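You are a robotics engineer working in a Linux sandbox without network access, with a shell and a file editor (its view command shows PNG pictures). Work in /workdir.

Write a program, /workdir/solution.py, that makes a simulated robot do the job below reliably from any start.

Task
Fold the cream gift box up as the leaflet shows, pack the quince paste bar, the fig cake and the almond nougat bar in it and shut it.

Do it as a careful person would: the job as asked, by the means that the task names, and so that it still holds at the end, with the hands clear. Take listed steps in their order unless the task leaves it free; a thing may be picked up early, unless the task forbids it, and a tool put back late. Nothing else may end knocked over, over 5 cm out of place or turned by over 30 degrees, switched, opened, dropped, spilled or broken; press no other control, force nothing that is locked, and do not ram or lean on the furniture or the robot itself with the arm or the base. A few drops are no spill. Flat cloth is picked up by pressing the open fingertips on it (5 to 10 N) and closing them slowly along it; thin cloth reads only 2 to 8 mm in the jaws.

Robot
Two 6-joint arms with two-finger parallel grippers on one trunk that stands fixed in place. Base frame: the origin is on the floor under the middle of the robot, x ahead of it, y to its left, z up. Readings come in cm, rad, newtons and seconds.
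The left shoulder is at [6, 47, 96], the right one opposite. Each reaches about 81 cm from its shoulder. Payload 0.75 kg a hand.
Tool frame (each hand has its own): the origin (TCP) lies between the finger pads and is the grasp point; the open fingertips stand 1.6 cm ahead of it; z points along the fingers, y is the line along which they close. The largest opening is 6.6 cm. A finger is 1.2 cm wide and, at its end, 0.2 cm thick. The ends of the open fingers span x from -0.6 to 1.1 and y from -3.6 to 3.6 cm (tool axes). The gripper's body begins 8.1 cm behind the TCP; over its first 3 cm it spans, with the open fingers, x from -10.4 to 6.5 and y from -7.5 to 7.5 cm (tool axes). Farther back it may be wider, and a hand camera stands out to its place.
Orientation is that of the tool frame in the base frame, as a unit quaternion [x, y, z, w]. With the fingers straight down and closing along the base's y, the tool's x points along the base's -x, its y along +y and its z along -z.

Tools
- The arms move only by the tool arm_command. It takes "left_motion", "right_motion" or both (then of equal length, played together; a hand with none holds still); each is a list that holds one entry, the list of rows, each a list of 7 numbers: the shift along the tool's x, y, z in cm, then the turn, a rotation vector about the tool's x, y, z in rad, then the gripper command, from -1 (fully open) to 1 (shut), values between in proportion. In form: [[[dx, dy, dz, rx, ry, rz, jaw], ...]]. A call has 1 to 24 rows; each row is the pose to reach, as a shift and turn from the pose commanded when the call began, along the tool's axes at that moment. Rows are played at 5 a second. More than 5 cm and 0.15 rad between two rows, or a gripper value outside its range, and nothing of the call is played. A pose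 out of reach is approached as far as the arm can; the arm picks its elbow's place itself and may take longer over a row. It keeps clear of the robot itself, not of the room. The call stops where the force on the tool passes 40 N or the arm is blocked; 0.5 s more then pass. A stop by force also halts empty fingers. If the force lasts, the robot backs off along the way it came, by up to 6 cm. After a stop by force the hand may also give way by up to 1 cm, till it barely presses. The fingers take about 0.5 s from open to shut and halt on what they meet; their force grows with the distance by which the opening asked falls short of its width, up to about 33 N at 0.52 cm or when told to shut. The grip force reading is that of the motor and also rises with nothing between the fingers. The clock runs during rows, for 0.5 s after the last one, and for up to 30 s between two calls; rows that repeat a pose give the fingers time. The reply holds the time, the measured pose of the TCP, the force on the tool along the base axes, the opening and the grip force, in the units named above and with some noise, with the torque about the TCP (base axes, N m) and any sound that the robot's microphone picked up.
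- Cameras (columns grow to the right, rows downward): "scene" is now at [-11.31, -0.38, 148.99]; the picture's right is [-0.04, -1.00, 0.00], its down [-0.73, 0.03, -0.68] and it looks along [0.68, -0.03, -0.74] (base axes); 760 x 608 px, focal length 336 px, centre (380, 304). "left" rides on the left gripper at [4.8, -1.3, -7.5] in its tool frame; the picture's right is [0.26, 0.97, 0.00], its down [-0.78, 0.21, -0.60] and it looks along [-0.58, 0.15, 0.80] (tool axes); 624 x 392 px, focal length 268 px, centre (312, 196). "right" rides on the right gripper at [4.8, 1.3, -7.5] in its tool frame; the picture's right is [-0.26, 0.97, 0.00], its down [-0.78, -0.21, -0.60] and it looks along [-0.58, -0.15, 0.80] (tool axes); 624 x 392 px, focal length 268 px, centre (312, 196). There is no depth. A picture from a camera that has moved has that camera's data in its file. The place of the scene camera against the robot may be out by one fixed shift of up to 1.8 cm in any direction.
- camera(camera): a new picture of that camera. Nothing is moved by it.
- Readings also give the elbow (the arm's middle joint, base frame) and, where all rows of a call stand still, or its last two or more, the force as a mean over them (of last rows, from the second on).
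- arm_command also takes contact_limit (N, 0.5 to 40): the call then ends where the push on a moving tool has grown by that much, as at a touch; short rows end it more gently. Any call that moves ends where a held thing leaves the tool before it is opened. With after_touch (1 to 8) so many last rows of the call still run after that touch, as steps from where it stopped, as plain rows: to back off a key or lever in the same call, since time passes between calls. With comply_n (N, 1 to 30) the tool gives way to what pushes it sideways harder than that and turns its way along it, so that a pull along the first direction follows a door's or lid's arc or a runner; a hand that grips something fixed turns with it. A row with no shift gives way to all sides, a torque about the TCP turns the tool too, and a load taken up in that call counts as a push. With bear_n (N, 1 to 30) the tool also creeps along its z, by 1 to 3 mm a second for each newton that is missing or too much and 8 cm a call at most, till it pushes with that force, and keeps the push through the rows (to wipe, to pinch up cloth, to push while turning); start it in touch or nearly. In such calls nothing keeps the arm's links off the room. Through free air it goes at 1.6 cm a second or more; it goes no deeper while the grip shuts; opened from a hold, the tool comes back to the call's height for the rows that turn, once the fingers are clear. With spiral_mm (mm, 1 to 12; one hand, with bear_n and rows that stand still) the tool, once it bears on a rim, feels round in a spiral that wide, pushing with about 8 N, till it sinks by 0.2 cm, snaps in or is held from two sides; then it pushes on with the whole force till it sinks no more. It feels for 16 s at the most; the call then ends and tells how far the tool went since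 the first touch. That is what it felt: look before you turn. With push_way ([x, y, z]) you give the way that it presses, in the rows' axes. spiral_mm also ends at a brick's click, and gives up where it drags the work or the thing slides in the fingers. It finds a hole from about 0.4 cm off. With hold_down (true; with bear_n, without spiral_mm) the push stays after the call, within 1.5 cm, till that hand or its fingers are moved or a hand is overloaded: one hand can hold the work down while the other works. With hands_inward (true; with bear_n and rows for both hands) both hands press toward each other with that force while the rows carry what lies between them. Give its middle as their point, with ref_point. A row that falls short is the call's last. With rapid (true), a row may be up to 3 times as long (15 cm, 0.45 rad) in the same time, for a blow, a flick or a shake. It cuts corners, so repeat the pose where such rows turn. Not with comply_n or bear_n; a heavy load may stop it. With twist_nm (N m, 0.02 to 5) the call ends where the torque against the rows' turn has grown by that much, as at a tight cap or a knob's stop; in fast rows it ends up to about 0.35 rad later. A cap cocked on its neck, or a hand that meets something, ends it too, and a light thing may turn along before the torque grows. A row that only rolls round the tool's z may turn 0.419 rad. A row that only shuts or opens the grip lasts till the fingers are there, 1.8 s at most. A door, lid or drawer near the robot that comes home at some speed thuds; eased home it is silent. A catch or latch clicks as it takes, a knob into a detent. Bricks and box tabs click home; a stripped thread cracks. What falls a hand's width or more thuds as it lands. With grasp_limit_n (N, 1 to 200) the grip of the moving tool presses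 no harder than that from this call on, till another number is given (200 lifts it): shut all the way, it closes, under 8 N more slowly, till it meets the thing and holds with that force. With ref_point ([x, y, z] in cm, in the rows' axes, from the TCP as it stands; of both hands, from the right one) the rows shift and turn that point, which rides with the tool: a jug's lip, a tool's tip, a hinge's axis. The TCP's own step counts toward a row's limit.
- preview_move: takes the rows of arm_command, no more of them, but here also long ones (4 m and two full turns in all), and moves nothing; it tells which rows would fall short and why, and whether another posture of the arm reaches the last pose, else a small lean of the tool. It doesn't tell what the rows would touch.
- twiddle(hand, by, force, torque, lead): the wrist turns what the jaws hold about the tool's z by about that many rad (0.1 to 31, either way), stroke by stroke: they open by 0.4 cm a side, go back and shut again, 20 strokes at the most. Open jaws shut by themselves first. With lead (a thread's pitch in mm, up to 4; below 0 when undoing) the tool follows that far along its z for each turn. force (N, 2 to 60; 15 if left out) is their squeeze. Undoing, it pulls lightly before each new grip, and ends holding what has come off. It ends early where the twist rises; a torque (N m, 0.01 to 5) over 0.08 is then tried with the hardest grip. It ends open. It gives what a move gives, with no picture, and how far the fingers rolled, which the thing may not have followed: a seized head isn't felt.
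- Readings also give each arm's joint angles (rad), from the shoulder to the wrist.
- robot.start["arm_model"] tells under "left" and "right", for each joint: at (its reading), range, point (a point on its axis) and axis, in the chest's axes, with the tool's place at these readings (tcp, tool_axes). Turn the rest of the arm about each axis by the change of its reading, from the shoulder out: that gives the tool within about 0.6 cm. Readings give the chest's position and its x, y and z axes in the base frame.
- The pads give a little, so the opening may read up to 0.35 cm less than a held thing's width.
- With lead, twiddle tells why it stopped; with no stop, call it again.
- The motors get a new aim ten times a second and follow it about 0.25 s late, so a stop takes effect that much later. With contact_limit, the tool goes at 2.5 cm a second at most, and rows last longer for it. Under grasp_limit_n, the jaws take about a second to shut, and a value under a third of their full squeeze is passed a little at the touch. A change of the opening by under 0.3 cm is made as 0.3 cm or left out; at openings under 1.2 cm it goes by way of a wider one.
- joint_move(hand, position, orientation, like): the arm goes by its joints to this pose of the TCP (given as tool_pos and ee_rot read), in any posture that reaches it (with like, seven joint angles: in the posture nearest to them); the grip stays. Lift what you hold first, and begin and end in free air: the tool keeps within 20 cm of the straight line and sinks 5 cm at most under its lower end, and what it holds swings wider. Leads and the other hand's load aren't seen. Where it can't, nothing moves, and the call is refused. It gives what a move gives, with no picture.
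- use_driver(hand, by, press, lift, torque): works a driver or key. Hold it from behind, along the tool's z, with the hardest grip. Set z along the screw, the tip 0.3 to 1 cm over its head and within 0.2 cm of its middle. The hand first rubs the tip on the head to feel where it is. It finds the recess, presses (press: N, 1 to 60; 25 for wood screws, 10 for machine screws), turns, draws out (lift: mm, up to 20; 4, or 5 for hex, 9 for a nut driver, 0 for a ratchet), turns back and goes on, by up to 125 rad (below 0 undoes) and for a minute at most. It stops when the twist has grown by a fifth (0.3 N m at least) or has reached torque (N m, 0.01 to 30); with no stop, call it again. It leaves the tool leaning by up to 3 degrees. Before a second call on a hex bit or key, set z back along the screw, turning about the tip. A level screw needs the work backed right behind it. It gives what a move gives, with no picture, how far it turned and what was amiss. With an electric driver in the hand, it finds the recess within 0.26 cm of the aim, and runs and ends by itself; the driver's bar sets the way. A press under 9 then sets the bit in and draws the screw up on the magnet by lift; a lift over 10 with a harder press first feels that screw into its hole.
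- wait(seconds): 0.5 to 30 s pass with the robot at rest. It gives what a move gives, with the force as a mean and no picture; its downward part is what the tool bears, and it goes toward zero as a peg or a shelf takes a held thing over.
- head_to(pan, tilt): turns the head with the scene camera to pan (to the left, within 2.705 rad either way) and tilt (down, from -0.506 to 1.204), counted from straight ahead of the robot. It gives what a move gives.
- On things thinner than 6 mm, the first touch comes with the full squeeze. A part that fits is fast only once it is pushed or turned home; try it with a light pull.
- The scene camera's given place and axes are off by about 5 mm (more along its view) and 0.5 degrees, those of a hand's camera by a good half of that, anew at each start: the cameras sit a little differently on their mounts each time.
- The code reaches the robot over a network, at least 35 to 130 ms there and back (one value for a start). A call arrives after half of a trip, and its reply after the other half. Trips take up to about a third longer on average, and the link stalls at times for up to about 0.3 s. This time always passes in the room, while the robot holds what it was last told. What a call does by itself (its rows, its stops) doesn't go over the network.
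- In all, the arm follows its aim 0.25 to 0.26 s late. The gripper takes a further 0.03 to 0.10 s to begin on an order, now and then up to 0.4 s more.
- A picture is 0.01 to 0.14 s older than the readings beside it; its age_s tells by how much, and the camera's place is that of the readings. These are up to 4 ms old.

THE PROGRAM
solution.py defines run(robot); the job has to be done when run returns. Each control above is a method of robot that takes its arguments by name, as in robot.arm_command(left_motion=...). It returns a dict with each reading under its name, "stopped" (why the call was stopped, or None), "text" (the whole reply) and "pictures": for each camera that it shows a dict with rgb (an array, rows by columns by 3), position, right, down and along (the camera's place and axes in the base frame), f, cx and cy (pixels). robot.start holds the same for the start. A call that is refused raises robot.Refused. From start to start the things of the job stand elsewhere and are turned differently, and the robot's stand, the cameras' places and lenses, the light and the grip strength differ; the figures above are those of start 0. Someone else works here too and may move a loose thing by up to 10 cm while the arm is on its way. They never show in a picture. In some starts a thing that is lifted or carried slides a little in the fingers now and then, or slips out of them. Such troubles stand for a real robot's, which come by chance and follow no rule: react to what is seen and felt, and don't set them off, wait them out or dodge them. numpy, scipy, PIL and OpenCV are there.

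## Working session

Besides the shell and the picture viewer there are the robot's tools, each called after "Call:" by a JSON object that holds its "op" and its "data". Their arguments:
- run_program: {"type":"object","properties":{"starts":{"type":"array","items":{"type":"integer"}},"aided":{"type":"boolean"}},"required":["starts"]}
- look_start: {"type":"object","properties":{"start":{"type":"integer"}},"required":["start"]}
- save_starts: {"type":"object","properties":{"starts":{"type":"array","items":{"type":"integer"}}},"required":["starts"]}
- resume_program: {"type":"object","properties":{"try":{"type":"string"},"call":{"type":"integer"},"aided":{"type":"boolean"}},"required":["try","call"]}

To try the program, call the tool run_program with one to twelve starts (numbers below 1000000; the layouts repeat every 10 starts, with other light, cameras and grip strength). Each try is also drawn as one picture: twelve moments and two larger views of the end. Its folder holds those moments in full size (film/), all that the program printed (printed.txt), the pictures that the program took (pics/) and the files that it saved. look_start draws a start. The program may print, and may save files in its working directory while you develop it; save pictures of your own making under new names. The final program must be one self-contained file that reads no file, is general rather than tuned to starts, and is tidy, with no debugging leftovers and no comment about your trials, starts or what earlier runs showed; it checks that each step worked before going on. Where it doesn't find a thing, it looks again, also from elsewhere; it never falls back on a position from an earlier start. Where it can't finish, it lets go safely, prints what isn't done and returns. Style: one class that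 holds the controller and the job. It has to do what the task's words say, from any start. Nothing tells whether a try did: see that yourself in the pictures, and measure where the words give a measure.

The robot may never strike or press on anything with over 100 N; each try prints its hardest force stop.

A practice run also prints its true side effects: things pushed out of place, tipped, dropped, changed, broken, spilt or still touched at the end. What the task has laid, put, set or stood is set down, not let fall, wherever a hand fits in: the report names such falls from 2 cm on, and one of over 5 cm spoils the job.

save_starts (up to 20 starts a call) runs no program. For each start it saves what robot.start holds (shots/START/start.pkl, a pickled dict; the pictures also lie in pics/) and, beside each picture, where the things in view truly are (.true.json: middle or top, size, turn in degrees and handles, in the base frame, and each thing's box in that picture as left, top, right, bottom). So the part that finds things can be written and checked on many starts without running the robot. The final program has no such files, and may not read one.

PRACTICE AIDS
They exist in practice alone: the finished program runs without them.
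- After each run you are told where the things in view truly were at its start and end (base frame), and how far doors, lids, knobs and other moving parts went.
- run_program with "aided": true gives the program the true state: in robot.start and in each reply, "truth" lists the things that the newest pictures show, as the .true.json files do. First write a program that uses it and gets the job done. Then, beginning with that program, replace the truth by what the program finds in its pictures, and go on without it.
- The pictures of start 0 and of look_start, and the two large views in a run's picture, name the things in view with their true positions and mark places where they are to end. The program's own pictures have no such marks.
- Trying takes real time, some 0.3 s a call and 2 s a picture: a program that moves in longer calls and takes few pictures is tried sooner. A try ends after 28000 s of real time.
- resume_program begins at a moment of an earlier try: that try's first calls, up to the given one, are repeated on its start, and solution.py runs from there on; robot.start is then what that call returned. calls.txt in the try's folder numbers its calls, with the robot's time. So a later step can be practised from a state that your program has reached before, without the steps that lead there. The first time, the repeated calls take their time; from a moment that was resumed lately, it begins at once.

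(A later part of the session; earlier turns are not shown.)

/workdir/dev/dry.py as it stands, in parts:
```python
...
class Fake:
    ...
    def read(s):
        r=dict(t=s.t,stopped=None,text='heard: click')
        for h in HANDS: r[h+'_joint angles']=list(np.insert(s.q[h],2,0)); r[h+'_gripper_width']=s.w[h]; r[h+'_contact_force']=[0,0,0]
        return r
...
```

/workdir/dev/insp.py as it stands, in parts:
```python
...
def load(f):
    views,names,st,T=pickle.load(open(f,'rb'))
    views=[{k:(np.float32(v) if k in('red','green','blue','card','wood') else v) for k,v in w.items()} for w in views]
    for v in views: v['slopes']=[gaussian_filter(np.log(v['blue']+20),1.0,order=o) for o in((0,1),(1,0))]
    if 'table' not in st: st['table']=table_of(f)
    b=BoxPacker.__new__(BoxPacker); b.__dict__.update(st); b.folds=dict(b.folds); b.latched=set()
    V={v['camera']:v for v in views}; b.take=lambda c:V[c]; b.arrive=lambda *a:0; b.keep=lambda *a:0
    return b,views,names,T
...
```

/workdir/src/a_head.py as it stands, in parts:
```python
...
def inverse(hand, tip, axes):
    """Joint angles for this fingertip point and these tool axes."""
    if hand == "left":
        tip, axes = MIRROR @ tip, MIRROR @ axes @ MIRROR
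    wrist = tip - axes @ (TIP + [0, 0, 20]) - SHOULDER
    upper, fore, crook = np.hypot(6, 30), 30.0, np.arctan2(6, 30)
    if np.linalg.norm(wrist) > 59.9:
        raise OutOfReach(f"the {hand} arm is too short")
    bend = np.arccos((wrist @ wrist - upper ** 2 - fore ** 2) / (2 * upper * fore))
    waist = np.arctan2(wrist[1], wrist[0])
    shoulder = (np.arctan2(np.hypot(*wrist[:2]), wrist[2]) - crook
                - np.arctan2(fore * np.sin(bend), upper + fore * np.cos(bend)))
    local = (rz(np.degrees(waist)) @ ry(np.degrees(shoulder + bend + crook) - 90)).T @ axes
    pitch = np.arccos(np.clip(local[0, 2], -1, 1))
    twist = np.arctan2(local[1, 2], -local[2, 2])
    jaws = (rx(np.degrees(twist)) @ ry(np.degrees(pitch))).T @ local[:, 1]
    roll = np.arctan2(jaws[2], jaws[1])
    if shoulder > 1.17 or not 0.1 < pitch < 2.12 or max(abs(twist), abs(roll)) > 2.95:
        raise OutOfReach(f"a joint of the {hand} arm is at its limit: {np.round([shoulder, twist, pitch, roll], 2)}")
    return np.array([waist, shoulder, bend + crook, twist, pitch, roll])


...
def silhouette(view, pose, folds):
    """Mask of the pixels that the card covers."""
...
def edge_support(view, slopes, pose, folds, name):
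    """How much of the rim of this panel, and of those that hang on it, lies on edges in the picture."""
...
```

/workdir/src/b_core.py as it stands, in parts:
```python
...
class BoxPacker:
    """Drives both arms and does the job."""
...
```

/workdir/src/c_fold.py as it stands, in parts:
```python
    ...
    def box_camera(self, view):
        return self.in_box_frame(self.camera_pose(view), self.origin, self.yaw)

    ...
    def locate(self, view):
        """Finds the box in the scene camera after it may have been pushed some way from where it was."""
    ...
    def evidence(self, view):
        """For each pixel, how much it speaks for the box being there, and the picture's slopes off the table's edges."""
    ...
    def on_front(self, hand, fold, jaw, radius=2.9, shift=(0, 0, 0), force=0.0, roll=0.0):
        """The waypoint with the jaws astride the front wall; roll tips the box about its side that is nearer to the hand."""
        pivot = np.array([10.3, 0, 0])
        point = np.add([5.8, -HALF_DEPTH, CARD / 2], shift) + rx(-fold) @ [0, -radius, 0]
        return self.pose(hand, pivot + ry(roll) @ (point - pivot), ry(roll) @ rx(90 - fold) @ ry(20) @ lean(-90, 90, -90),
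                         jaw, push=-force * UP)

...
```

```bash
cd /workdir && ls dev && cat dev/mk.py dev/full.py dev/s25.py dev/d.sh dev/logs.sh dev/insp.py /tmp/ed.py; cat dev/dry.py | head -220
```

```text
base.py
base2.py
d.sh
dat.py
dry.py
e1.py
e2.py
e3.py
e4.py
e4b.py
e5.py
e6.py
e7.py
e8.py
edge.py
end.py
fing.pkl
full.py
geo.py
geo2.py
hand.py
insp.py
last.sh
logs.sh
mk.py
mont.py
off.py
ov.py
p1.py
p2.py
p3.py
s1.py
s10.py
s11.py
s12.py
s13.py
s14.py
s15.py
s16.py
s17.py
s18.py
s19.py
s2.py
s20.py
s21.py
s22.py
s23.py
s24.py
s25.py
s3.py
s4.py
s5.py
s6.py
s7.py
s8.py
s9.py
sc.py
scan.py
stiff.py
t1.py
t10.py
t11.py
t12.py
t13.py
t14.py
t2.py
t3.py
t4.py
t5.py
t6.py
t7.py
t8.py
t9.py
tips.py
tr.py
vis0.py
# usage: mk.py script.py [run state]
import sys,glob,base64,pickle
parts=sorted(glob.glob('/workdir/src/[a-z]_*.py')); st=''
if len(sys.argv)>2:
    d=glob.glob('/workdir/runs/'+sys.argv[2]+'*')[0]; raw=open(f'{d}/state_{sys.argv[3]}.pkl','rb').read(); st=base64.b64encode(raw).decode(); print(d.split('/')[-1],'call',pickle.loads(raw)[0])
src=''.join(open(p).read() for p in parts)+f'\nSTATE={st!r}\n'+open(sys.argv[1]).read()
compile(src,'solution.py','exec'); open('/workdir/solution.py','w').write(src)
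def script(b):
    b.do_job(); b.note('END','lid','tuck','left wing','right wing')
def script(b):
    b.done=['laying out the work']; b.do_job()
# dry run summary: worst clearance per function
python3 dev/dry.py 2>&1 | python3 -c "
import sys,re,collections
W=collections.OrderedDict()
for l in sys.stdin:
    if not l.startswith('#'): print(l.rstrip()[:200]); continue
    p=l.split(); fn=p[1].replace('<lambda>/','')
    for t in p[3:]:
        pass
    for m in re.finditer(r'(\S+\|[a-zA-Z. 0-9]+):(\S+?)@',' '.join(p[3:])):
        k,v=m.group(1),m.group(2); d=W.setdefault(fn,{})
        try: v=float(v); d[k]=min(v,d.get(k,9))
        except ValueError: d[k]=v
for f,d in W.items(): print(f,' '.join(f'{k}:{v}' for k,v in d.items())[:220])
"; grep -E "PRINT|FAILED" /tmp/dry/log.txt
# usage: logs.sh [prefix] [grep pattern]
p=${1:-$(ls /workdir/runs | tail -1 | cut -c1-3)}; [ "$p" = "-" ] && p=$(ls /workdir/runs | tail -1 | cut -c1-3)
for d in /workdir/runs/${p}_*; do echo "== $(basename $d)"; grep -E "${2:-.}" $d/log.txt | cut -c1-260; done
# usage: insp.py file.pkl [redo]  -> draws the three views with the fitted outline
import sys,glob,pickle,os
src=''.join(open(p).read() for p in sorted(glob.glob('/workdir/src/[a-y]_*.py'))); exec(src)
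np.set_printoptions(precision=2,suppress=True,linewidth=200)
def table_of(f):
    start=f.split('/')[-2].split('_')[1]
    for s in [os.path.dirname(f)]+sorted(glob.glob(f'/workdir/runs/*_{start}'))[::-1]:
        for p in glob.glob(s+'/state_*.pkl'):
            st=pickle.load(open(p,'rb'))[1]
            if 'table' in st: return st['table']
def load(f):
    views,names,st,T=pickle.load(open(f,'rb'))
    views=[{k:(np.float32(v) if k in('red','green','blue','card','wood') else v) for k,v in w.items()} for w in views]
    for v in views: v['slopes']=[gaussian_filter(np.log(v['blue']+20),1.0,order=o) for o in((0,1),(1,0))]
    if 'table' not in st: st['table']=table_of(f)
    b=BoxPacker.__new__(BoxPacker); b.__dict__.update(st); b.folds=dict(b.folds); b.latched=set()
    V={v['camera']:v for v in views}; b.take=lambda c:V[c]; b.arrive=lambda *a:0; b.keep=lambda *a:0
    return b,views,names,T
def draw(b,views):
    ims=[]
    for v in views:
        im=np.uint8(np.dstack([v['blue'],v['green'],v['red']])); m=silhouette(v,b.box_camera(v),b.folds)
        cs,_=cv2.findContours(m,cv2.RETR_LIST,cv2.CHAIN_APPROX_NONE); im=im.copy(); cv2.drawContours(im,cs,-1,(255,0,0),1)
        if v['camera']=='scene': im=cv2.resize(im[130:376,240:520],None,fx=392/246,fy=392/246)[:392]
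        else: im=im[:,80:544]
        ims.append(im)
    return np.hstack(ims)
if __name__=='__main__':
    rows=[]
    for f in sys.argv[1:]:
        b,views,names,T=load(f); import time; t=time.process_time(); b.inspect(*names); B=T.get('box',{}); print(f[5:],' '.join(f"{n}:{b.folds[n]:.0f}/{T.get(n,{}).get('now','?')}" for n in names),B.get('centre') and (b.origin[:2]-B['centre'][:2],round(b.yaw-B['yaw'],1)),'%.1fs'%(time.process_time()-t)); rows.append(draw(b,views))
    cv2.imwrite('/workdir/v/b.png',np.vstack(rows[:4]))
def sub(p,a,b,n=1):
    p='/workdir/'+p; s=open(p).read(); assert s.count(a)==n,(p,a,s.count(a)); open(p,'w').write(s.replace(a,b))
def between(p,a,b,new):
    p='/workdir/'+p; s=open(p).read(); i=s.index(a); j=s.index(b,i) if b else len(s); open(p,'w').write(s[:i]+new+s[j:])
# dry run: perfect kinematic robot, no vision
import sys,json,os,pickle
os.makedirs('/tmp/dry',exist_ok=True); src=open('/workdir/solution.py').read(); os.chdir('/tmp/dry'); exec(src)
class Fake:
    class Refused(Exception): pass
    def __init__(s,st):
        s.q={h:st['aim'][h]+JOINT_SAG for h in HANDS}; s.cmd={h:forward(h,st['aim'][h]) for h in HANDS}; s.w=dict(st['jaw']); s.t=0; s.start=s.read()
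        s.pics=pickle.load(open('/workdir/shots/7/start.pkl','rb'))['pictures']
    def read(s):
        r=dict(t=s.t,stopped=None,text='heard: click')
        for h in HANDS: r[h+'_joint angles']=list(np.insert(s.q[h],2,0)); r[h+'_gripper_width']=s.w[h]; r[h+'_contact_force']=[0,0,0]
        return r
    def arm_command(s,left_motion=None,right_motion=None,**kw):
        for h,m in (('left',left_motion),('right',right_motion)):
            if not m: continue
            rows=np.array([[0]*7]+m[0],float); n=len(m[0])
            d=np.linalg.norm(np.diff(rows[:,:3],axis=0),axis=1).max(); a=max((Rotation.from_rotvec(x[3:6]).inv()*Rotation.from_rotvec(y[3:6])).magnitude() for x,y in zip(rows,rows[1:]))
            if d>5 or a>0.15: print('ROW TOO LONG',h,round(d,1),round(a,3),[f.name+str(f.lineno) for f in traceback.extract_stack()[-6:-2]])
            t,A=s.cmd[h]; B=A@from_rotvec(rows[-1,3:6]); s.cmd[h]=(t-A@TIP+A@rows[-1,:3]+B@TIP,B); s.w[h]=(1-rows[-1,6])*3.3; s.q[h]=BOX[0].goal[h]-BOX[0].offset[h]
        s.t+=n*0.2+0.6; return s.read()
    def preview_move(s,**k): return {'text':'ok'}
    def wait(s,seconds): return s.read()
    def camera(s,camera): return {'pictures':s.pics}
n,st=pickle.loads(base64.b64decode(STATE)); b=Dev(Counter(Fake(st),n)); b.__dict__.update(st); BOX=[b]; b.dry=True
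if os.environ.get('FAR'): b.far=float(os.environ['FAR']); b.origin,b.yaw=b.work_place(); b.origin=b.origin+eval(os.environ.get('OFF','[0,0]'))+[0] if 0 else b.origin+np.r_[eval(os.environ.get('OFF','[0,0]')),0]
b.confirm=lambda *a,**k:999; b.check_pinch=lambda *a:0; b.inspect=lambda *a:b.arrive({h:b.pose(h,ASIDE,lean(0,85),OPEN) for h in HANDS}) or 90; b.track=lambda *a,**k:999; b.take=lambda c:{'camera':c}; b.locate=lambda *a,**k:999; b.robot.T['box']=dict(centre=0,yaw=0,tilt=0)
PK={'quince paste bar':np.array([36.7,33.9,75.]),'fig cake':np.array([46.9,31.6,27.]),'almond nougat bar':np.array([30,-37.5,9.])}
if os.environ.get('PARKED'): PK={'quince paste bar':np.array([36.,46,0.]),'fig cake':np.array([48,46,0.]),'almond nougat bar':np.array([30,-46,0.])}
if os.environ.get('PARKED')=='2': PK={'quince paste bar':np.array([30.,46,50.]),'fig cake':np.array([54,46,50.]),'almond nougat bar':np.array([42,-46,-50.])}
b.see_packet=lambda name,*a:PK[name]; carry0=b.carry; width0=b.width
def carry(hand,name,place,way):
    b.width=lambda h:4.1; r=carry0(hand,name,place,way); b.width=width0; PK[name]=np.r_[way[-1][0][:2],np.degrees(np.arctan2(way[-1][1][1,0],way[-1][1][0,0]))]; return r
b.carry=carry
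exec(open('/workdir/dev/hand.py').read()); FR=[]; play0=b.play; SHOW=eval(sys.argv[1]) if len(sys.argv)>1 else []
def play(paths,**k):
    n=max(map(len,paths.values())); worst={}; st=[f for f in traceback.extract_stack() if f.name not in('play','move','move_both','fly','work','<module>','script')]
    for i in sorted(set(list(range(1,n,2))+[n-1])):
        hands={h:(*forward(h,paths[h][min(i,len(paths[h])-1)][0]),paths[h][min(i,len(paths[h])-1)][1]) if h in paths else (*forward(h,b.goal[h]),b.jaw[h]) for h in HANDS}
        for key,v in tight(clearances(hands,b.origin,b.yaw,b.folds,b.far)).items():
            if key[0][2]=='f' and key[1][:2]!='R.' and (key[0][0]=='L' and 'left' not in paths or key[0][0]=='R' and 'right' not in paths or key[1] in('table','floor') and v>-0.15 or len(paths)==2 and np.linalg.norm(paths['left' if key[0][0]=='L' else 'right'][0][2])>12): continue
            if v<worst.get(key,(9,))[0]: worst[key]=(v,i)
    for h,pa in paths.items():
        Q=np.array([r[0] for r in pa])
        if np.ptp(Q,axis=0).max()>1e-6 and (Q[:,4].min()<0.27 or abs(Q[:,[3,5]]).max()>2.85 or Q[:,1].max()>1.1): worst[('JOINT',h)]=(f'pitch{Q[:,4].min():.2f},tw{abs(Q[:,3]).max():.2f},roll{abs(Q[:,5]).max():.2f},sh{Q[:,1].max():.2f}',0)
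    if os.environ.get('ONLY'): worst={k:v for k,v in worst.items() if __import__('re').search(os.environ['ONLY'],k[0]+'|'+k[1])}
    r=play0(paths,**k)
    if b.robot.n in SHOW: FR.append(draw(hands,b.origin,b.yaw,b.folds,str(b.robot.n)))
    if worst: print('#%d'%b.robot.n,'/'.join(f.name for f in st[-2:]),n,' '.join(f'{a}|{c}:{v}@{i}' for (a,c),(v,i) in list(worst.items())[:6]))
    return r
if os.environ.get('CHECK','1')=='1': b.play=play
try: script(b)
finally:
    if FR: cv2.imwrite('/workdir/v/b.png',np.vstack(FR))
print('dry ok, calls',b.robot.n-n,'time',round(b.reading['t']))
```

```bash
cd /workdir && python3 dev/mk.py dev/s25.py 058_start8 ready && FAR=62.5 PARKED=2 ONLY='JOINT|d405|rail|cam|platform|body' sh dev/d.sh; cat dev/hand.py | head -80
```

```text
058_start8 call 86
folding the front wall: a joint of the right arm is at its limit: [ 1.23  0.72  1.78 -0.98]
shutting: a joint of the right arm is at its limit: [0.33 2.16 0.46 3.08]
dry ok, calls 443 time 571
raise_front/prise L.d405|R.rail:1.6
raise_front R.cam|platform:-0.2
pinch_front/touch R.rail|platform:0.4
fold_front/pinch_front R.rail|platform:0.7
fold_back/pinch_front R.rail|platform:0.7
fold_back JOINT|left:pitch0.59,tw2.52,roll2.86,sh0.47 L.f-|platform:-1.6 L.cam|platform:-0.3 L.rail|platform:0.2
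recentre/pinch_front R.rail|platform:0.7
fold_ears L.d405|left wing:-1.2 L.rail|left wing:0.4 L.rail|table:0.4 R.d405|right wing:-0.3 R.rail|right wing:0.5 R.rail|table:0.4
fold_ears/arrive L.rail|table:-0.2 L.cam|table:0.2 R.rail|table:-0.2 R.cam|table:0.2
raise_side JOINT|right:pitch0.25,tw0.27,roll0.85,sh0.48
close_side/lock_side R.rail|right wing:0.6 L.d405|tuck:0.4 L.d405|lid:0.4 L.d405|left wing:0.3 R.d405|tuck:0.7 L.d405|R.rail:1.3 R.d405|lid:0.7 R.d405|right wing:0.7
close_side/release_front L.d405|R.rail:1.3
# shape of a hand in its tool frame (convex parts), clearances and drawings; needs a_head names in globals
import numpy as np, itertools, functools
from scipy.spatial import ConvexHull
def boxpts(x,y,z): return np.array(list(itertools.product(x,y,z)),float)
@functools.lru_cache(None)
def parts(jaw,side=1):
    out={}
    for s in (-1,1):
        out['f%s'%('+' if s>0 else '-')]=np.concatenate([boxpts((-0.16,0.88),(s*jaw/2,s*(jaw/2+0.2)),(1.6,)),boxpts((-2.0,2.3),(s*jaw/2,s*(jaw/2+2.2)),(-4.6,)),boxpts((-1.8,2.0),(s*jaw/2,s*(jaw/2+2.8)),(-8.1,))])
    out['rail']=boxpts((-2.8,2.5),(-7.5,7.5),(-8.1,-10.5))
    out['cam']=np.concatenate([boxpts((4.0,6.5),(side*0.2,side*2.4),(-7.2,-9)),boxpts((2,),(0,side*1.5),(-9,-10.5))])
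    out['d405']=np.concatenate([boxpts((-10.4,-6),(-2.3,2.3),(-9.5,-14)),boxpts((-2.5,),(-2,2),(-9.5,-12))])
    out['body']=boxpts((-2.8,2.5),(-3.5,3.5),(-10.5,-22))
    res={}
    for n,P in out.items():
        H=ConvexHull(P); E=set()
        for s in H.simplices: E|={tuple(sorted(p)) for p in itertools.combinations(s,2)}
        S=np.concatenate([np.linspace(P[a],P[b],max(2,int(np.linalg.norm(P[a]-P[b])/0.8))) for a,b in E])
        res[n]=(P,np.unique(H.equations.round(6),axis=0),S)
    return res
def panel_grid(outline):
    lo,hi=outline.min(0),outline.max(0); g=np.array([(u,v,0.15) for u in np.arange(lo[0],hi[0],0.5) for v in np.arange(lo[1],hi[1],0.5)])
    c=np.float32(outline[:,:2]); g=g[[cv2.pointPolygonTest(c,(float(p[0]),float(p[1])),False)>0 for p in g]]
    return np.concatenate([g.reshape(-1,3),outline]+[np.linspace(a,b,int(np.linalg.norm(a-b)/0.3)+2) for a,b in zip(outline,np.roll(outline,1,0))])
GRID={n:panel_grid(p[3]) for n,p in PANELS.items()}
def sdist(eq,pts): return (pts@eq[:,:3].T+eq[:,3]).max(1).min()
def clearances(hands,origin,yaw,folds,far=66):
    out={}; fr=panel_frames(folds); W={n:origin+(g@fr[n][0].T+fr[n][1])@rz(yaw).T for n,g in GRID.items()}
    world={}
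    for h,(tip,R,jaw) in hands.items():
        ps=parts(round(float(jaw),1),HANDS[h]); loc={n:(w-tip)@R+TIP for n,w in W.items()}
        for n,(P,eq,S) in ps.items():
            S=tip+(S-TIP)@R.T; world[h,n]=S; k=h[0].upper()+'.'+n
            out[k,'table']=S[:,2].min()-origin[2]
            out[k,'platform']=np.maximum(S[:,0]-19.5,S[:,2]-83).min(); out[k,'leaflet']=(far+0.25*(S[:,2]-origin[2])-S[:,0]).min()
            for m,l in loc.items(): out[k,m]=sdist(eq,l)-0.15
    if len(hands)==2:
        for a,b_ in (('left','right'),('right','left')):
            tip,R,jaw=hands[a]
            for n,(P,eq,S) in parts(round(float(jaw),1),HANDS[a]).items():
                for m in parts(6.6):
                    key=('L.'+n,'R.'+m) if a=='left' else ('L.'+m,'R.'+n)
                    out[key]=min(out.get(key,99),sdist(eq,(world[b_,m]-tip)@R+TIP))
    return out
def tight(c,limit=0.8): return {k:round(float(v),1) for k,v in sorted(c.items(),key=lambda x:x[1]) if v<(limit if k[1][:2]!='R.' else limit+1)}
def draw(hands,origin,yaw,folds,label='',S=7):
    ims=[]; fr=panel_frames(folds)
    for ax,c in (((0,1),(0,4)),((0,2),(0,15)),((1,2),(2,15))):
        im=np.full((40*S,56*S if ax[0]==0 else 44*S,3),255,np.uint8); px=lambda P:np.int32(np.c_[(P[:,ax[0]]-c[0])*S+im.shape[1]/2,-(P[:,ax[1]]-c[1])*S+im.shape[0]/2])
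        for n,p in PANELS.items(): cv2.polylines(im,[px(p[3]@fr[n][0].T+fr[n][1])],True,(0,140,0),1,cv2.LINE_AA)
        for h,(tip,R,jaw) in hands.items():
            for n,(P,_,_) in parts(round(float(jaw),1),HANDS[h]).items(): cv2.polylines(im,[cv2.convexHull(px((tip+(P-TIP)@R.T-origin)@rz(yaw)))],True,(200,0,0) if h=='left' else (0,0,220),1,cv2.LINE_AA)
        cv2.rectangle(im,(0,0),(im.shape[1]-1,im.shape[0]-1),(0,0,0)); ims.append(im)
    cv2.putText(ims[0],label,(4,14),0,0.5,(0,0,0)); return np.hstack(ims)
```

```bash
cd /workdir && nproc && ls runs/*/insp_*.pkl | wc -l && time python3 dev/insp.py runs/068*/insp_*.pkl 2>&1 | cut -c1-200
```

```text
2
120
068_start0/insp_152.pkl front:42/39.7 (array([0.16, 0.1 ]), np.float64(0.9)) 0.9s
068_start0/insp_164.pkl front:42/39.7 (array([0.18, 0.08]), np.float64(0.3)) 0.9s
068_start0/insp_180.pkl front:65/70.6 (array([0.19, 0.11]), np.float64(0.9)) 0.9s
068_start0/insp_225.pkl back:79/? (array([0.2 , 0.09]), np.float64(0.5)) 1.5s
068_start0/insp_250.pkl left front ear:2/79.3 left back ear:78/76.3 (array([0.15, 0.14]), np.float64(0.5)) 2.3s
068_start0/insp_275.pkl left front ear:1/83.9 left back ear:81/80.4 (array([0.15, 0.14]), np.float64(0.6)) 2.1s
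068_start0/insp_300.pkl left front ear:-0/87.1 left back ear:84/83.7 (array([0.12, 0.12]), np.float64(0.4)) 2.1s
068_start0/insp_325.pkl left front ear:1/88.6 left back ear:85/85.2 (array([0.15, 0.13]), np.float64(0.4)) 2.2s
068_start3/insp_109.pkl front:2/0.0 (array([ 0.65, -0.13]), np.float64(0.1)) 0.8s
068_start3/insp_142.pkl front:42/? (array([ 0.68, -0.17]), np.float64(0.0)) 0.8s
068_start3/insp_154.pkl front:43/40.8 (array([ 0.69, -0.12]), np.float64(0.0)) 0.9s
068_start3/insp_170.pkl front:72/70.7 (array([ 0.7 , -0.02]), np.float64(-0.5)) 1.0s
068_start3/insp_215.pkl back:85/? (array([ 0.68, -0.15]), np.float64(0.0)) 1.4s
068_start3/insp_240.pkl left front ear:86/81.4 left back ear:76/76.1 (array([ 0.72, -0.01]), np.float64(-0.2)) 2.3s
068_start3/insp_265.pkl right front ear:75/78.5 right back ear:76/78.6 (array([ 0.69, -0.16]), np.float64(0.0)) 2.0s
068_start3/insp_298.pkl left outer:46/38.0 (array([ 0.69, -0.32]), np.float64(0.1)) 1.9s
068_start3/insp_368.pkl left outer:49/50.5 (array([ 0.63, -0.26]), np.float64(-0.4)) 2.1s
068_start3/insp_419.pkl left outer:91/89.6 (array([0.75, 0.04]), np.float64(-0.6)) 1.7s
068_start3/insp_454.pkl right outer:-0/? (array([ 0.71, -0.05]), np.float64(-0.4)) 1.7s
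068_start3/insp_466.pkl front:90/? (array([ 0.68, -0.06]), np.float64(0.1)) 1.3s
068_start3/insp_479.pkl right outer:-1/0.0 (array([ 0.74, -0.02]), np.float64(-0.6)) 1.7s
068_start3/insp_492.pkl right outer:-0/0.1 (array([0.66, 0.  ]), np.float64(-0.4)) 1.8s
068_start3/insp_499.pkl right outer:-1/0.0 (array([0.67, 0.04]), np.float64(-0.4)) 1.7s
068_start4/insp_146.pkl front:41/39.8 (array([ 0.48, -0.13]), np.float64(-0.4)) 0.8s
068_start4/insp_158.pkl front:42/39.8 (array([ 0.45, -0.06]), np.float64(-0.5)) 0.8s
068_start4/insp_174.pkl front:74/71.2 (array([ 0.42, -0.04]), np.float64(-0.3)) 0.8s
068_start4/insp_219.pkl back:79/? (array([ 0.45, -0.16]), np.float64(-0.3)) 1.3s
068_start4/insp_244.pkl left front ear:83/75.9 left back ear:78/76.1 (array([ 0.43, -0.1 ]), np.float64(-0.6)) 2.1s
068_start4/insp_269.pkl right front ear:77/78.7 right back ear:76/77.8 (array([ 0.51, -0.07]), np.float64(-0.5)) 2.0s
068_start4/insp_302.pkl left outer:46/38.8 (array([ 0.49, -0.36]), np.float64(-0.3)) 1.6s
068_start4/insp_354.pkl left outer:88/89.6 (array([ 0.53, -0.22]), np.float64(-1.0)) 1.7s
068_start4/insp_389.pkl right outer:11/0.0 (array([0.51, 0.01]), np.float64(-1.3)) 1.8s
068_start4/insp_424.pkl right outer:10/0.0 (array([ 0.55, -0.05]), np.float64(-1.5)) 1.8s
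068_start4/insp_459.pkl right outer:10/0.2 (array([ 0.49, -0.06]), np.float64(-1.6)) 2.0s
068_start4/insp_494.pkl right outer:11/0.8 (array([ 0.55, -0.03]), np.float64(-0.8)) 1.9s
068_start6/insp_110.pkl front:3/1.4 (array([ 0.15, -0.04]), np.float64(0.1)) 0.8s
068_start6/insp_130.pkl front:3/1.4 (array([ 0.16, -0.07]), np.float64(0.1)) 0.9s
068_start6/insp_150.pkl front:3/? (array([ 0.16, -0.06]), np.float64(0.1)) 0.8s
068_start6/insp_170.pkl front:3/1.4 (array([ 0.16, -0.07]), np.float64(0.1)) 1.1s
068_start7/insp_123.pkl front:43/40.5 (array([-0.4 , -0.42]), np.float64(-1.1)) 0.9s
068_start7/insp_139.pkl front:73/71.1 (array([-0.38, -0.42]), np.float64(-0.3)) 0.9s
068_start7/insp_184.pkl back:77/? (array([-0.4 , -0.38]), np.float64(-0.3)) 1.5s
068_start7/insp_209.pkl left front ear:85/77.8 left back ear:78/78.1 (array([-0.36, -0.35]), np.float64(-0.3)) 2.1s
068_start7/insp_234.pkl right front ear:78/77.4 right back ear:78/76.8 (array([-0.35, -0.38]), np.float64(-0.4)) 2.2s
068_start7/insp_263.pkl left outer:3/? (array([-0.35, -0.36]), np.float64(-0.8)) 2.2s
068_start7/insp_292.pkl left outer:4/? (array([-0.39, -0.42]), np.float64(-0.4)) 2.0s
068_start7/insp_325.pkl left outer:48/39.9 (array([-0.36, -0.39]), np.float64(-0.3)) 1.7s
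068_start7/insp_377.pkl left outer:88/89.6 (array([-0.35, -0.33]), np.float64(-0.4)) 1.6s
068_start7/insp_406.pkl right outer:5/0.0 (array([-0.3 , -0.27]), np.float64(-0.7)) 1.7s
068_start7/insp_441.pkl right outer:11/0.0 (array([-0.38, -0.17]), np.float64(-0.8)) 1.8s
068_start7/insp_476.pkl right outer:12/0.0 (array([-0.36, -0.13]), np.float64(-1.6)) 1.9s
068_start7/insp_511.pkl right outer:14/0.1 (array([-0.37, -0.11]), np.float64(-0.9)) 2.0s
068_start8/insp_119.pkl front:44/42.3 (array([0.5 , 0.35]), np.float64(0.3)) 0.9s
068_start8/insp_135.pkl front:73/70.8 (array([0.48, 0.38]), np.float64(0.5)) 0.9s
068_start8/insp_180.pkl back:78/? (array([0.51, 0.22]), np.float64(0.6)) 1.4s
068_start8/insp_205.pkl left front ear:80/76.5 left back ear:78/76.6 (array([0.52, 0.32]), np.float64(0.5)) 2.2s
068_start8/insp_230.pkl right front ear:82/78.7 right back ear:80/80.4 (array([0.51, 0.43]), np.float64(0.4)) 2.4s
068_start8/insp_259.pkl left outer:5/? (array([0.43, 0.35]), np.float64(0.1)) 1.9s
068_start8/insp_292.pkl left outer:48/40.1 (array([0.45, 0.21]), np.float64(0.3)) 1.9s
068_start8/insp_344.pkl left outer:89/89.6 (array([0.52, 0.43]), np.float64(0.3)) 1.9s
068_start8/insp_365.pkl right outer:1/0.7 (array([0.5 , 0.43]), np.float64(0.1)) 1.8s
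068_start8/insp_400.pkl right outer:10/0.1 (array([0.46, 0.43]), np.float64(0.1)) 2.0s
068_start8/insp_435.pkl right outer:13/0.1 (array([0.44, 0.45]), np.float64(-0.6)) 1.9s
068_start8/insp_470.pkl right outer:21/4.8 (array([0.44, 0.44]), np.float64(-0.5)) 1.9s
068_start9/insp_117.pkl front:1/0.0 (array([-0.17,  0.23]), np.float64(-0.0)) 0.9s
068_start9/insp_128.pkl front:2/0.0 (array([-0.15,  0.18]), np.float64(0.5)) 0.9s
068_start9/insp_165.pkl front:42/40.2 (array([-0.14,  0.19]), np.float64(0.6)) 0.8s
068_start9/insp_181.pkl front:73/70.6 (array([-0.18,  0.27]), np.float64(0.6)) 0.8s
068_start9/insp_226.pkl back:77/? (array([-0.16,  0.17]), np.float64(0.1)) 1.5s
068_start9/insp_251.pkl left front ear:78/75.9 left back ear:80/78.3 (array([-0.14,  0.18]), np.float64(0.2)) 2.2s
068_start9/insp_276.pkl right front ear:84/77.1 right back ear:83/79.6 (array([-0.18,  0.22]), np.float64(0.2)) 2.2s
068_start9/insp_309.pkl left outer:45/37.7 (array([-0.17,  0.09]), np.float64(0.3)) 1.7s
068_start9/insp_361.pkl left outer:89/89.6 (array([-0.13,  0.28]), np.float64(0.3)) 1.8s
068_start9/insp_396.pkl right outer:12/0.0 (array([-0.17,  0.35]), np.float64(0.3)) 1.8s
068_start9/insp_431.pkl right outer:12/0.8 (array([-0.14,  0.37]), np.float64(-0.4)) 1.8s
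068_start9/insp_466.pkl right outer:20/5.0 (array([-0.22,  0.4 ]), np.float64(-0.5)) 1.9s
068_start9/insp_499.pkl right outer:45/27.7 (array([-0.16,  0.41]), np.float64(0.3)) 1.8s
068_start9/insp_539.pkl right outer:88/89.5 (array([-0.16,  0.24]), np.float64(-0.1)) 1.7s
068_start9/insp_605.pkl lid:3/2.0 (array([-0.09,  0.17]), np.float64(0.4)) 1.7s
068_start9/insp_673.pkl lid:52/51.3 tuck:9/12.6 (array([-0.24,  0.2 ]), np.float64(-0.1)) 2.0s
068_start9/insp_688.pkl lid:51/51.3 tuck:8/12.6 (array([-0.24,  0.17]), np.float64(-0.1)) 2.1s
068_start9/insp_703.pkl lid:52/51.3 tuck:8/12.6 (array([-0.27,  0.15]), np.float64(-0.2)) 2.2s
068_start9/insp_718.pkl lid:51/51.3 tuck:8/12.6 (array([-0.23,  0.2 ]), np.float64(-0.1)) 2.2s
real	2m32.890s
user	2m15.342s
sys	0m1.551s
```

```bash
cd /workdir && python3 dev/insp.py runs/068_start0/insp_250.pkl runs/068_start9/insp_466.pkl runs/068_start8/insp_470.pkl
```

```text
068_start0/insp_250.pkl left front ear:2/79.3 left back ear:78/76.3 (array([0.15, 0.14]), np.float64(0.5)) 2.1s
068_start9/insp_466.pkl right outer:20/5.0 (array([-0.22,  0.4 ]), np.float64(-0.5)) 1.7s
068_start8/insp_470.pkl right outer:21/4.8 (array([0.44, 0.44]), np.float64(-0.5)) 1.7s
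```

View /workdir/v/b.png

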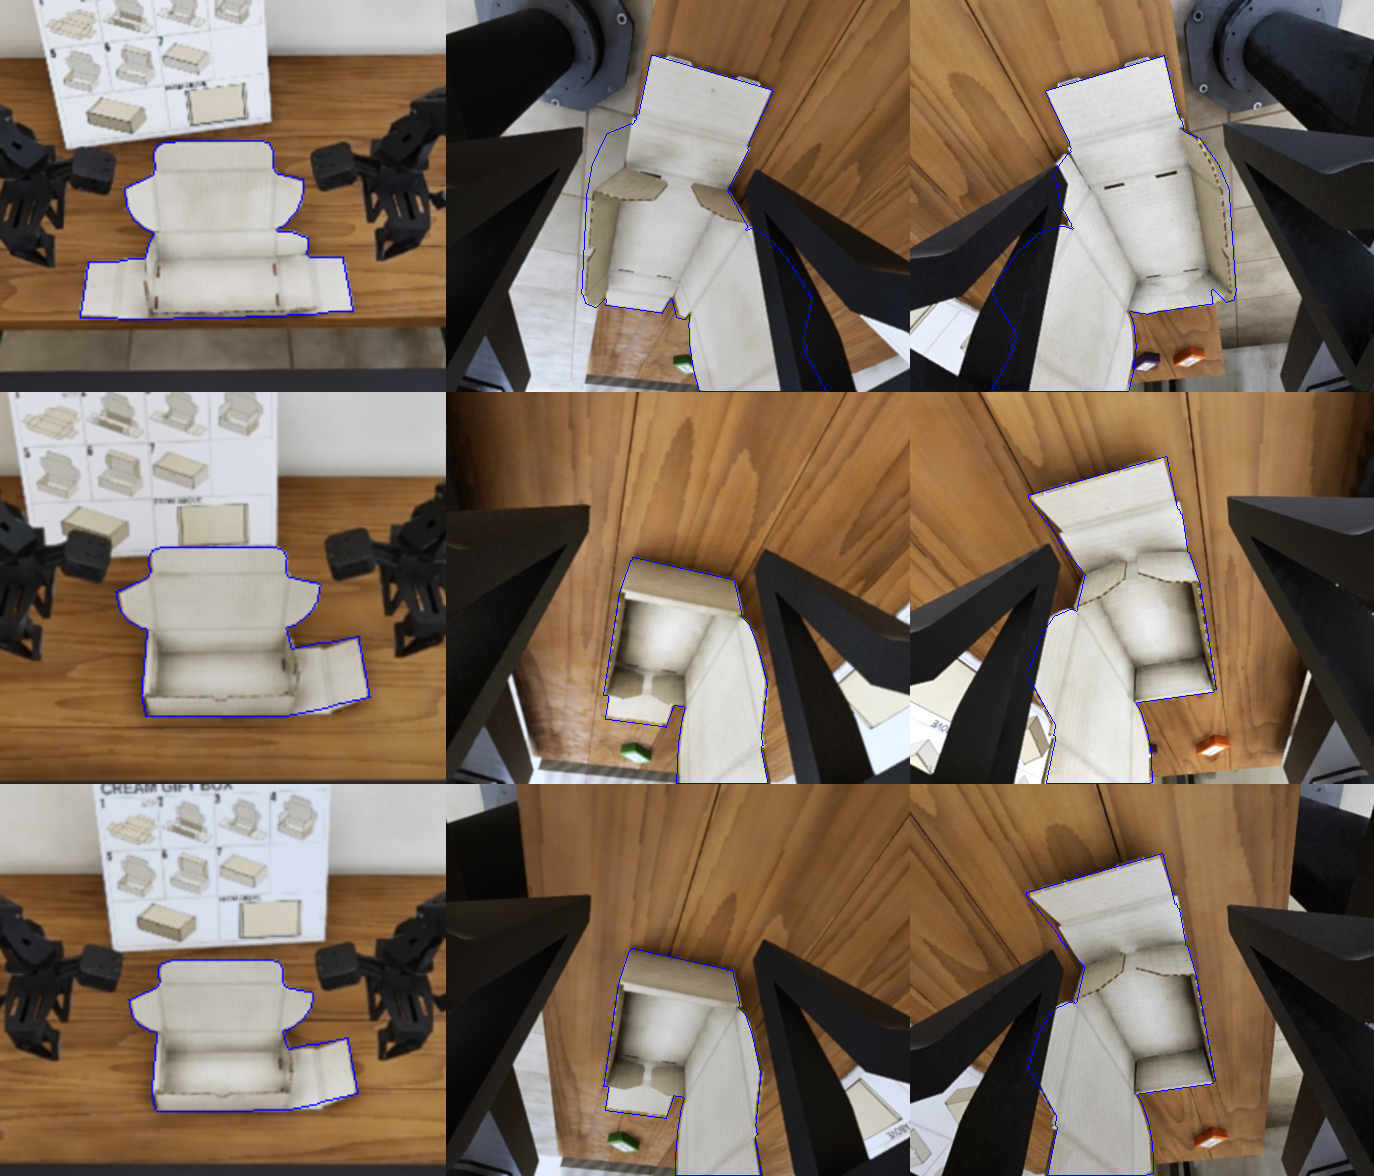

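```bash
cd /workdir && cat > dev/i2.py <<'E'
import sys; sys.argv=sys.argv[:1]+sys.argv[1:]
exec(open('/workdir/dev/insp.py').read().split("if __name__")[0])
b,views,names,T=load(sys.argv[1]); name=sys.argv[2]
print(b.table[:,0].round().tolist(), b.origin, b.folds)
b.locate(views[0]); poses=[b.box_camera(v) for v in views]; signs=[b.evidence(v) for v in views]
for f in range(0,121,6):
    folds={**b.folds,name:f}
    print(f,[int((silhouette(v,p,folds)*s).sum()) for v,p,(s,sl) in zip(views,poses,signs)],[round(edge_support(v,sl,p,folds,name),1) for v,p,(s,sl) in zip(views,poses,signs)])
E
python3 dev/i2.py runs/068_start0/insp_250.pkl "left front ear"; python3 - <<'E'
import pickle,glob,numpy as np
for k in range(10):
    for p in sorted(glob.glob(f'/workdir/runs/068_start{k}/state_surveyed*.pkl')):
        st=pickle.load(open(p,'rb'))[1]; t=st['table'][:,0]; print(k,'x',t[:,0].min(),t[:,0].max(),'y',t[:,1].min(),t[:,1].max(),'far',st['far'],st['origin'].round(1),round(st['yaw']))
E
```

```text
[[94.0, 67.0], [91.0, 67.0], [30.0, 66.0], [29.0, 64.0], [23.0, -57.0], [23.0, -61.0], [24.0, -64.0], [27.0, -70.0], [85.0, -70.0], [94.0, -67.0]] [37.2   0.39 74.02] {'front': np.float64(59.349938205502525), 'right front ear': 12.0, 'back': np.float64(79.49677226887223), 'left wing': 18.0, 'left back ear': 75.0, 'left front ear': 75.0}
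0 [12262, 10275, 10476] [np.float64(31.6), np.float64(26.0), np.float64(24.2)]
6 [12274, 10203, 10494] [np.float64(31.6), np.float64(22.0), np.float64(19.8)]
12 [12274, 10125, 10506] [np.float64(20.7), np.float64(17.9), np.float64(17.4)]
18 [12274, 10056, 10515] [np.float64(14.5), np.float64(18.9), np.float64(17.8)]
24 [12274, 9986, 10517] [np.float64(10.3), np.float64(22.8), np.float64(17.4)]
30 [12274, 9939, 10514] [np.float64(8.8), np.float64(29.8), np.float64(18.4)]
36 [12274, 9896, 10508] [np.float64(8.6), np.float64(29.2), np.float64(18.6)]
42 [12274, 9892, 10504] [np.float64(10.7), np.float64(26.2), np.float64(18.5)]
48 [12274, 9892, 10499] [np.float64(12.6), np.float64(26.9), np.float64(19.9)]
54 [12274, 9892, 10497] [np.float64(15.5), np.float64(27.5), np.float64(21.5)]
60 [12274, 9892, 10494] [np.float64(19.4), np.float64(34.1), np.float64(23.5)]
66 [12274, 9892, 10491] [np.float64(26.0), np.float64(33.7), np.float64(28.5)]
72 [12274, 9892, 10491] [np.float64(29.4), np.float64(42.2), np.float64(30.8)]
78 [12274, 9892, 10493] [np.float64(30.8), np.float64(40.6), np.float64(34.0)]
84 [12274, 9892, 10496] [np.float64(30.9), np.float64(29.2), np.float64(34.6)]
90 [12274, 9892, 10498] [np.float64(26.1), np.float64(20.0), np.float64(34.4)]
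96 [12274, 9892, 10494] [np.float64(23.8), np.float64(18.9), np.float64(33.3)]
102 [12274, 9892, 10491] [np.float64(20.1), np.float64(17.4), np.float64(30.2)]
108 [12274, 9892, 10487] [np.float64(18.6), np.float64(18.1), np.float64(25.1)]
114 [12274, 9892, 10482] [np.float64(16.9), np.float64(18.5), np.float64(24.5)]
120 [12274, 9892, 10477] [np.float64(15.0), np.float64(19.5), np.float64(27.0)]
0 x 23.0 94.0 y -70.0 67.0 far 73.5 [48.6 -2.1 74. ] 121
1 x 22.0 92.0 y 6.0 66.0 far 68.0 [41.9 -8.5 74. ] -49
1 x 22.0 92.0 y 6.0 66.0 far 68.0 [41.9 -8.5 74. ] -49
1 x 22.0 92.0 y 6.0 66.0 far 68.0 [41.9 -8.4 73.9] -49
1 x 22.0 92.0 y -70.0 67.0 far 67.5 [47.6 -7.7 73.7] 72
2 x 22.0 88.0 y -70.0 3.0 far 62.5 [36.8 -8.4 74. ] -44
2 x 22.0 88.0 y -70.0 3.0 far 62.5 [36.8 -8.4 74. ] -44
2 x 22.0 88.0 y -70.0 3.0 far 62.5 [36.8 -8.5 74. ] -44
2 x 22.0 88.0 y -70.0 3.0 far 62.5 [36.8 -8.6 73.9] -44
3 x 23.0 88.0 y -64.0 69.0 far 65.5 [31.6 17.3 74. ] -117
4 x 22.0 89.0 y -70.0 68.0 far 65.5 [42.2  4.4 74. ] 57
5 x 22.0 88.0 y 3.0 69.0 far 66.0 [ 42.1 -10.1  73.9] -39
5 x 22.0 88.0 y 3.0 69.0 far 66.0 [ 42.1 -10.1  73.9] -39
5 x 22.0 88.0 y 3.0 69.0 far 66.0 [42.1 -9.9 73.9] -39
5 x 22.0 87.0 y -69.0 8.0 far 66.0 [48.7  6.3 73.9] 57
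6 x 22.0 88.0 y -70.0 69.0 far 63.5 [31.7 10.  74. ] -87
7 x 21.0 92.0 y -70.0 61.0 far 67.5 [ 36.7 -10.8  74.2] -61
8 x 22.0 93.0 y -70.0 67.0 far 68.5 [36.1 -1.6 73.9] -126
9 x 22.0 88.0 y -69.0 69.0 far 64.5 [32.4  9.  73.7] -162
```

```bash
cd /workdir && ls runs/068_start0/pics | head -8; python3 - <<'E'
import cv2,glob,numpy as np
ims=[]
for k in (0,3,7,9):
    f=sorted(glob.glob(f'/workdir/runs/068_start{k}/pics/*scene*.png'))
    ims.append(cv2.imread(f[2])[100:500])
cv2.imwrite('/workdir/v/b.png',np.vstack([np.hstack(ims[:2]),np.hstack(ims[2:])]))
E
```

```text
000_left.json
000_left.png
000_right.json
000_right.png
000_scene.json
000_scene.png
003_scene.json
003_scene.png
```

View /workdir/v/b.png

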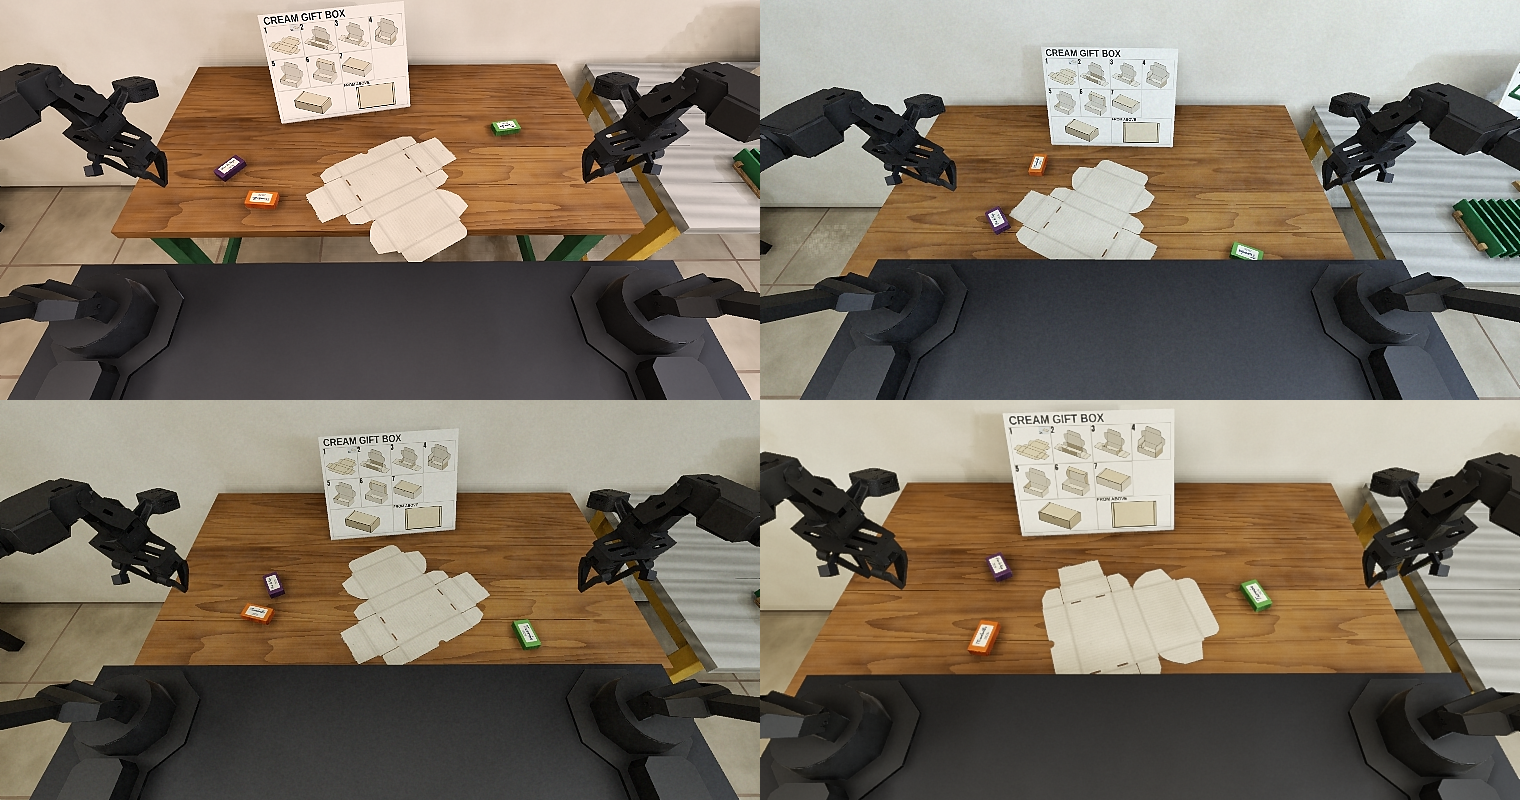

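```bash
cd /workdir && cat > /tmp/sc.py <<'E'
import glob
exec(''.join(open(p).read() for p in sorted(glob.glob('/workdir/src/[a-y]_*.py'))).replace('if shoulder > 1.17 or','if 0 and shoulder > 1.17 or 0 and').replace('or max(abs(twist), abs(roll)) > 2.95',''))
np.set_printoptions(precision=2,suppress=True,linewidth=200)
b=BoxPacker.__new__(BoxPacker)
for x in (33.7,37,39.5):
  for yaw in (-76,-83,-90):
    out=[]
    for y in (2,-2,-5):
        b.origin=np.array([x,y,74.]); b.yaw=yaw
        out.append([inverse('right',*b.on_front('right',f,0)[:2])[1].round(2) for f in (130,140)])
    print(x,yaw,np.array(out).tolist())
E
python3 /tmp/sc.py
```

```text
33.7 -76 [[1.04, 1.23], [0.95, 1.1], [0.89, 1.03]]
33.7 -83 [[0.97, 1.12], [0.89, 1.03], [0.84, 0.97]]
33.7 -90 [[0.91, 1.04], [0.84, 0.96], [0.79, 0.91]]Traceback (most recent call last):
  File "/tmp/sc.py", line 10, in <module>
    out.append([inverse('right',*b.on_front('right',f,0)[:2])[1].round(2) for f in (130,140)])
                ~~~~~~~^^^^^^^^^^^^^^^^^^^^^^^^^^^^^^^^^^^^^^
  File "<string>", line 103, in inverse
OutOfReach: the right arm is too short
```

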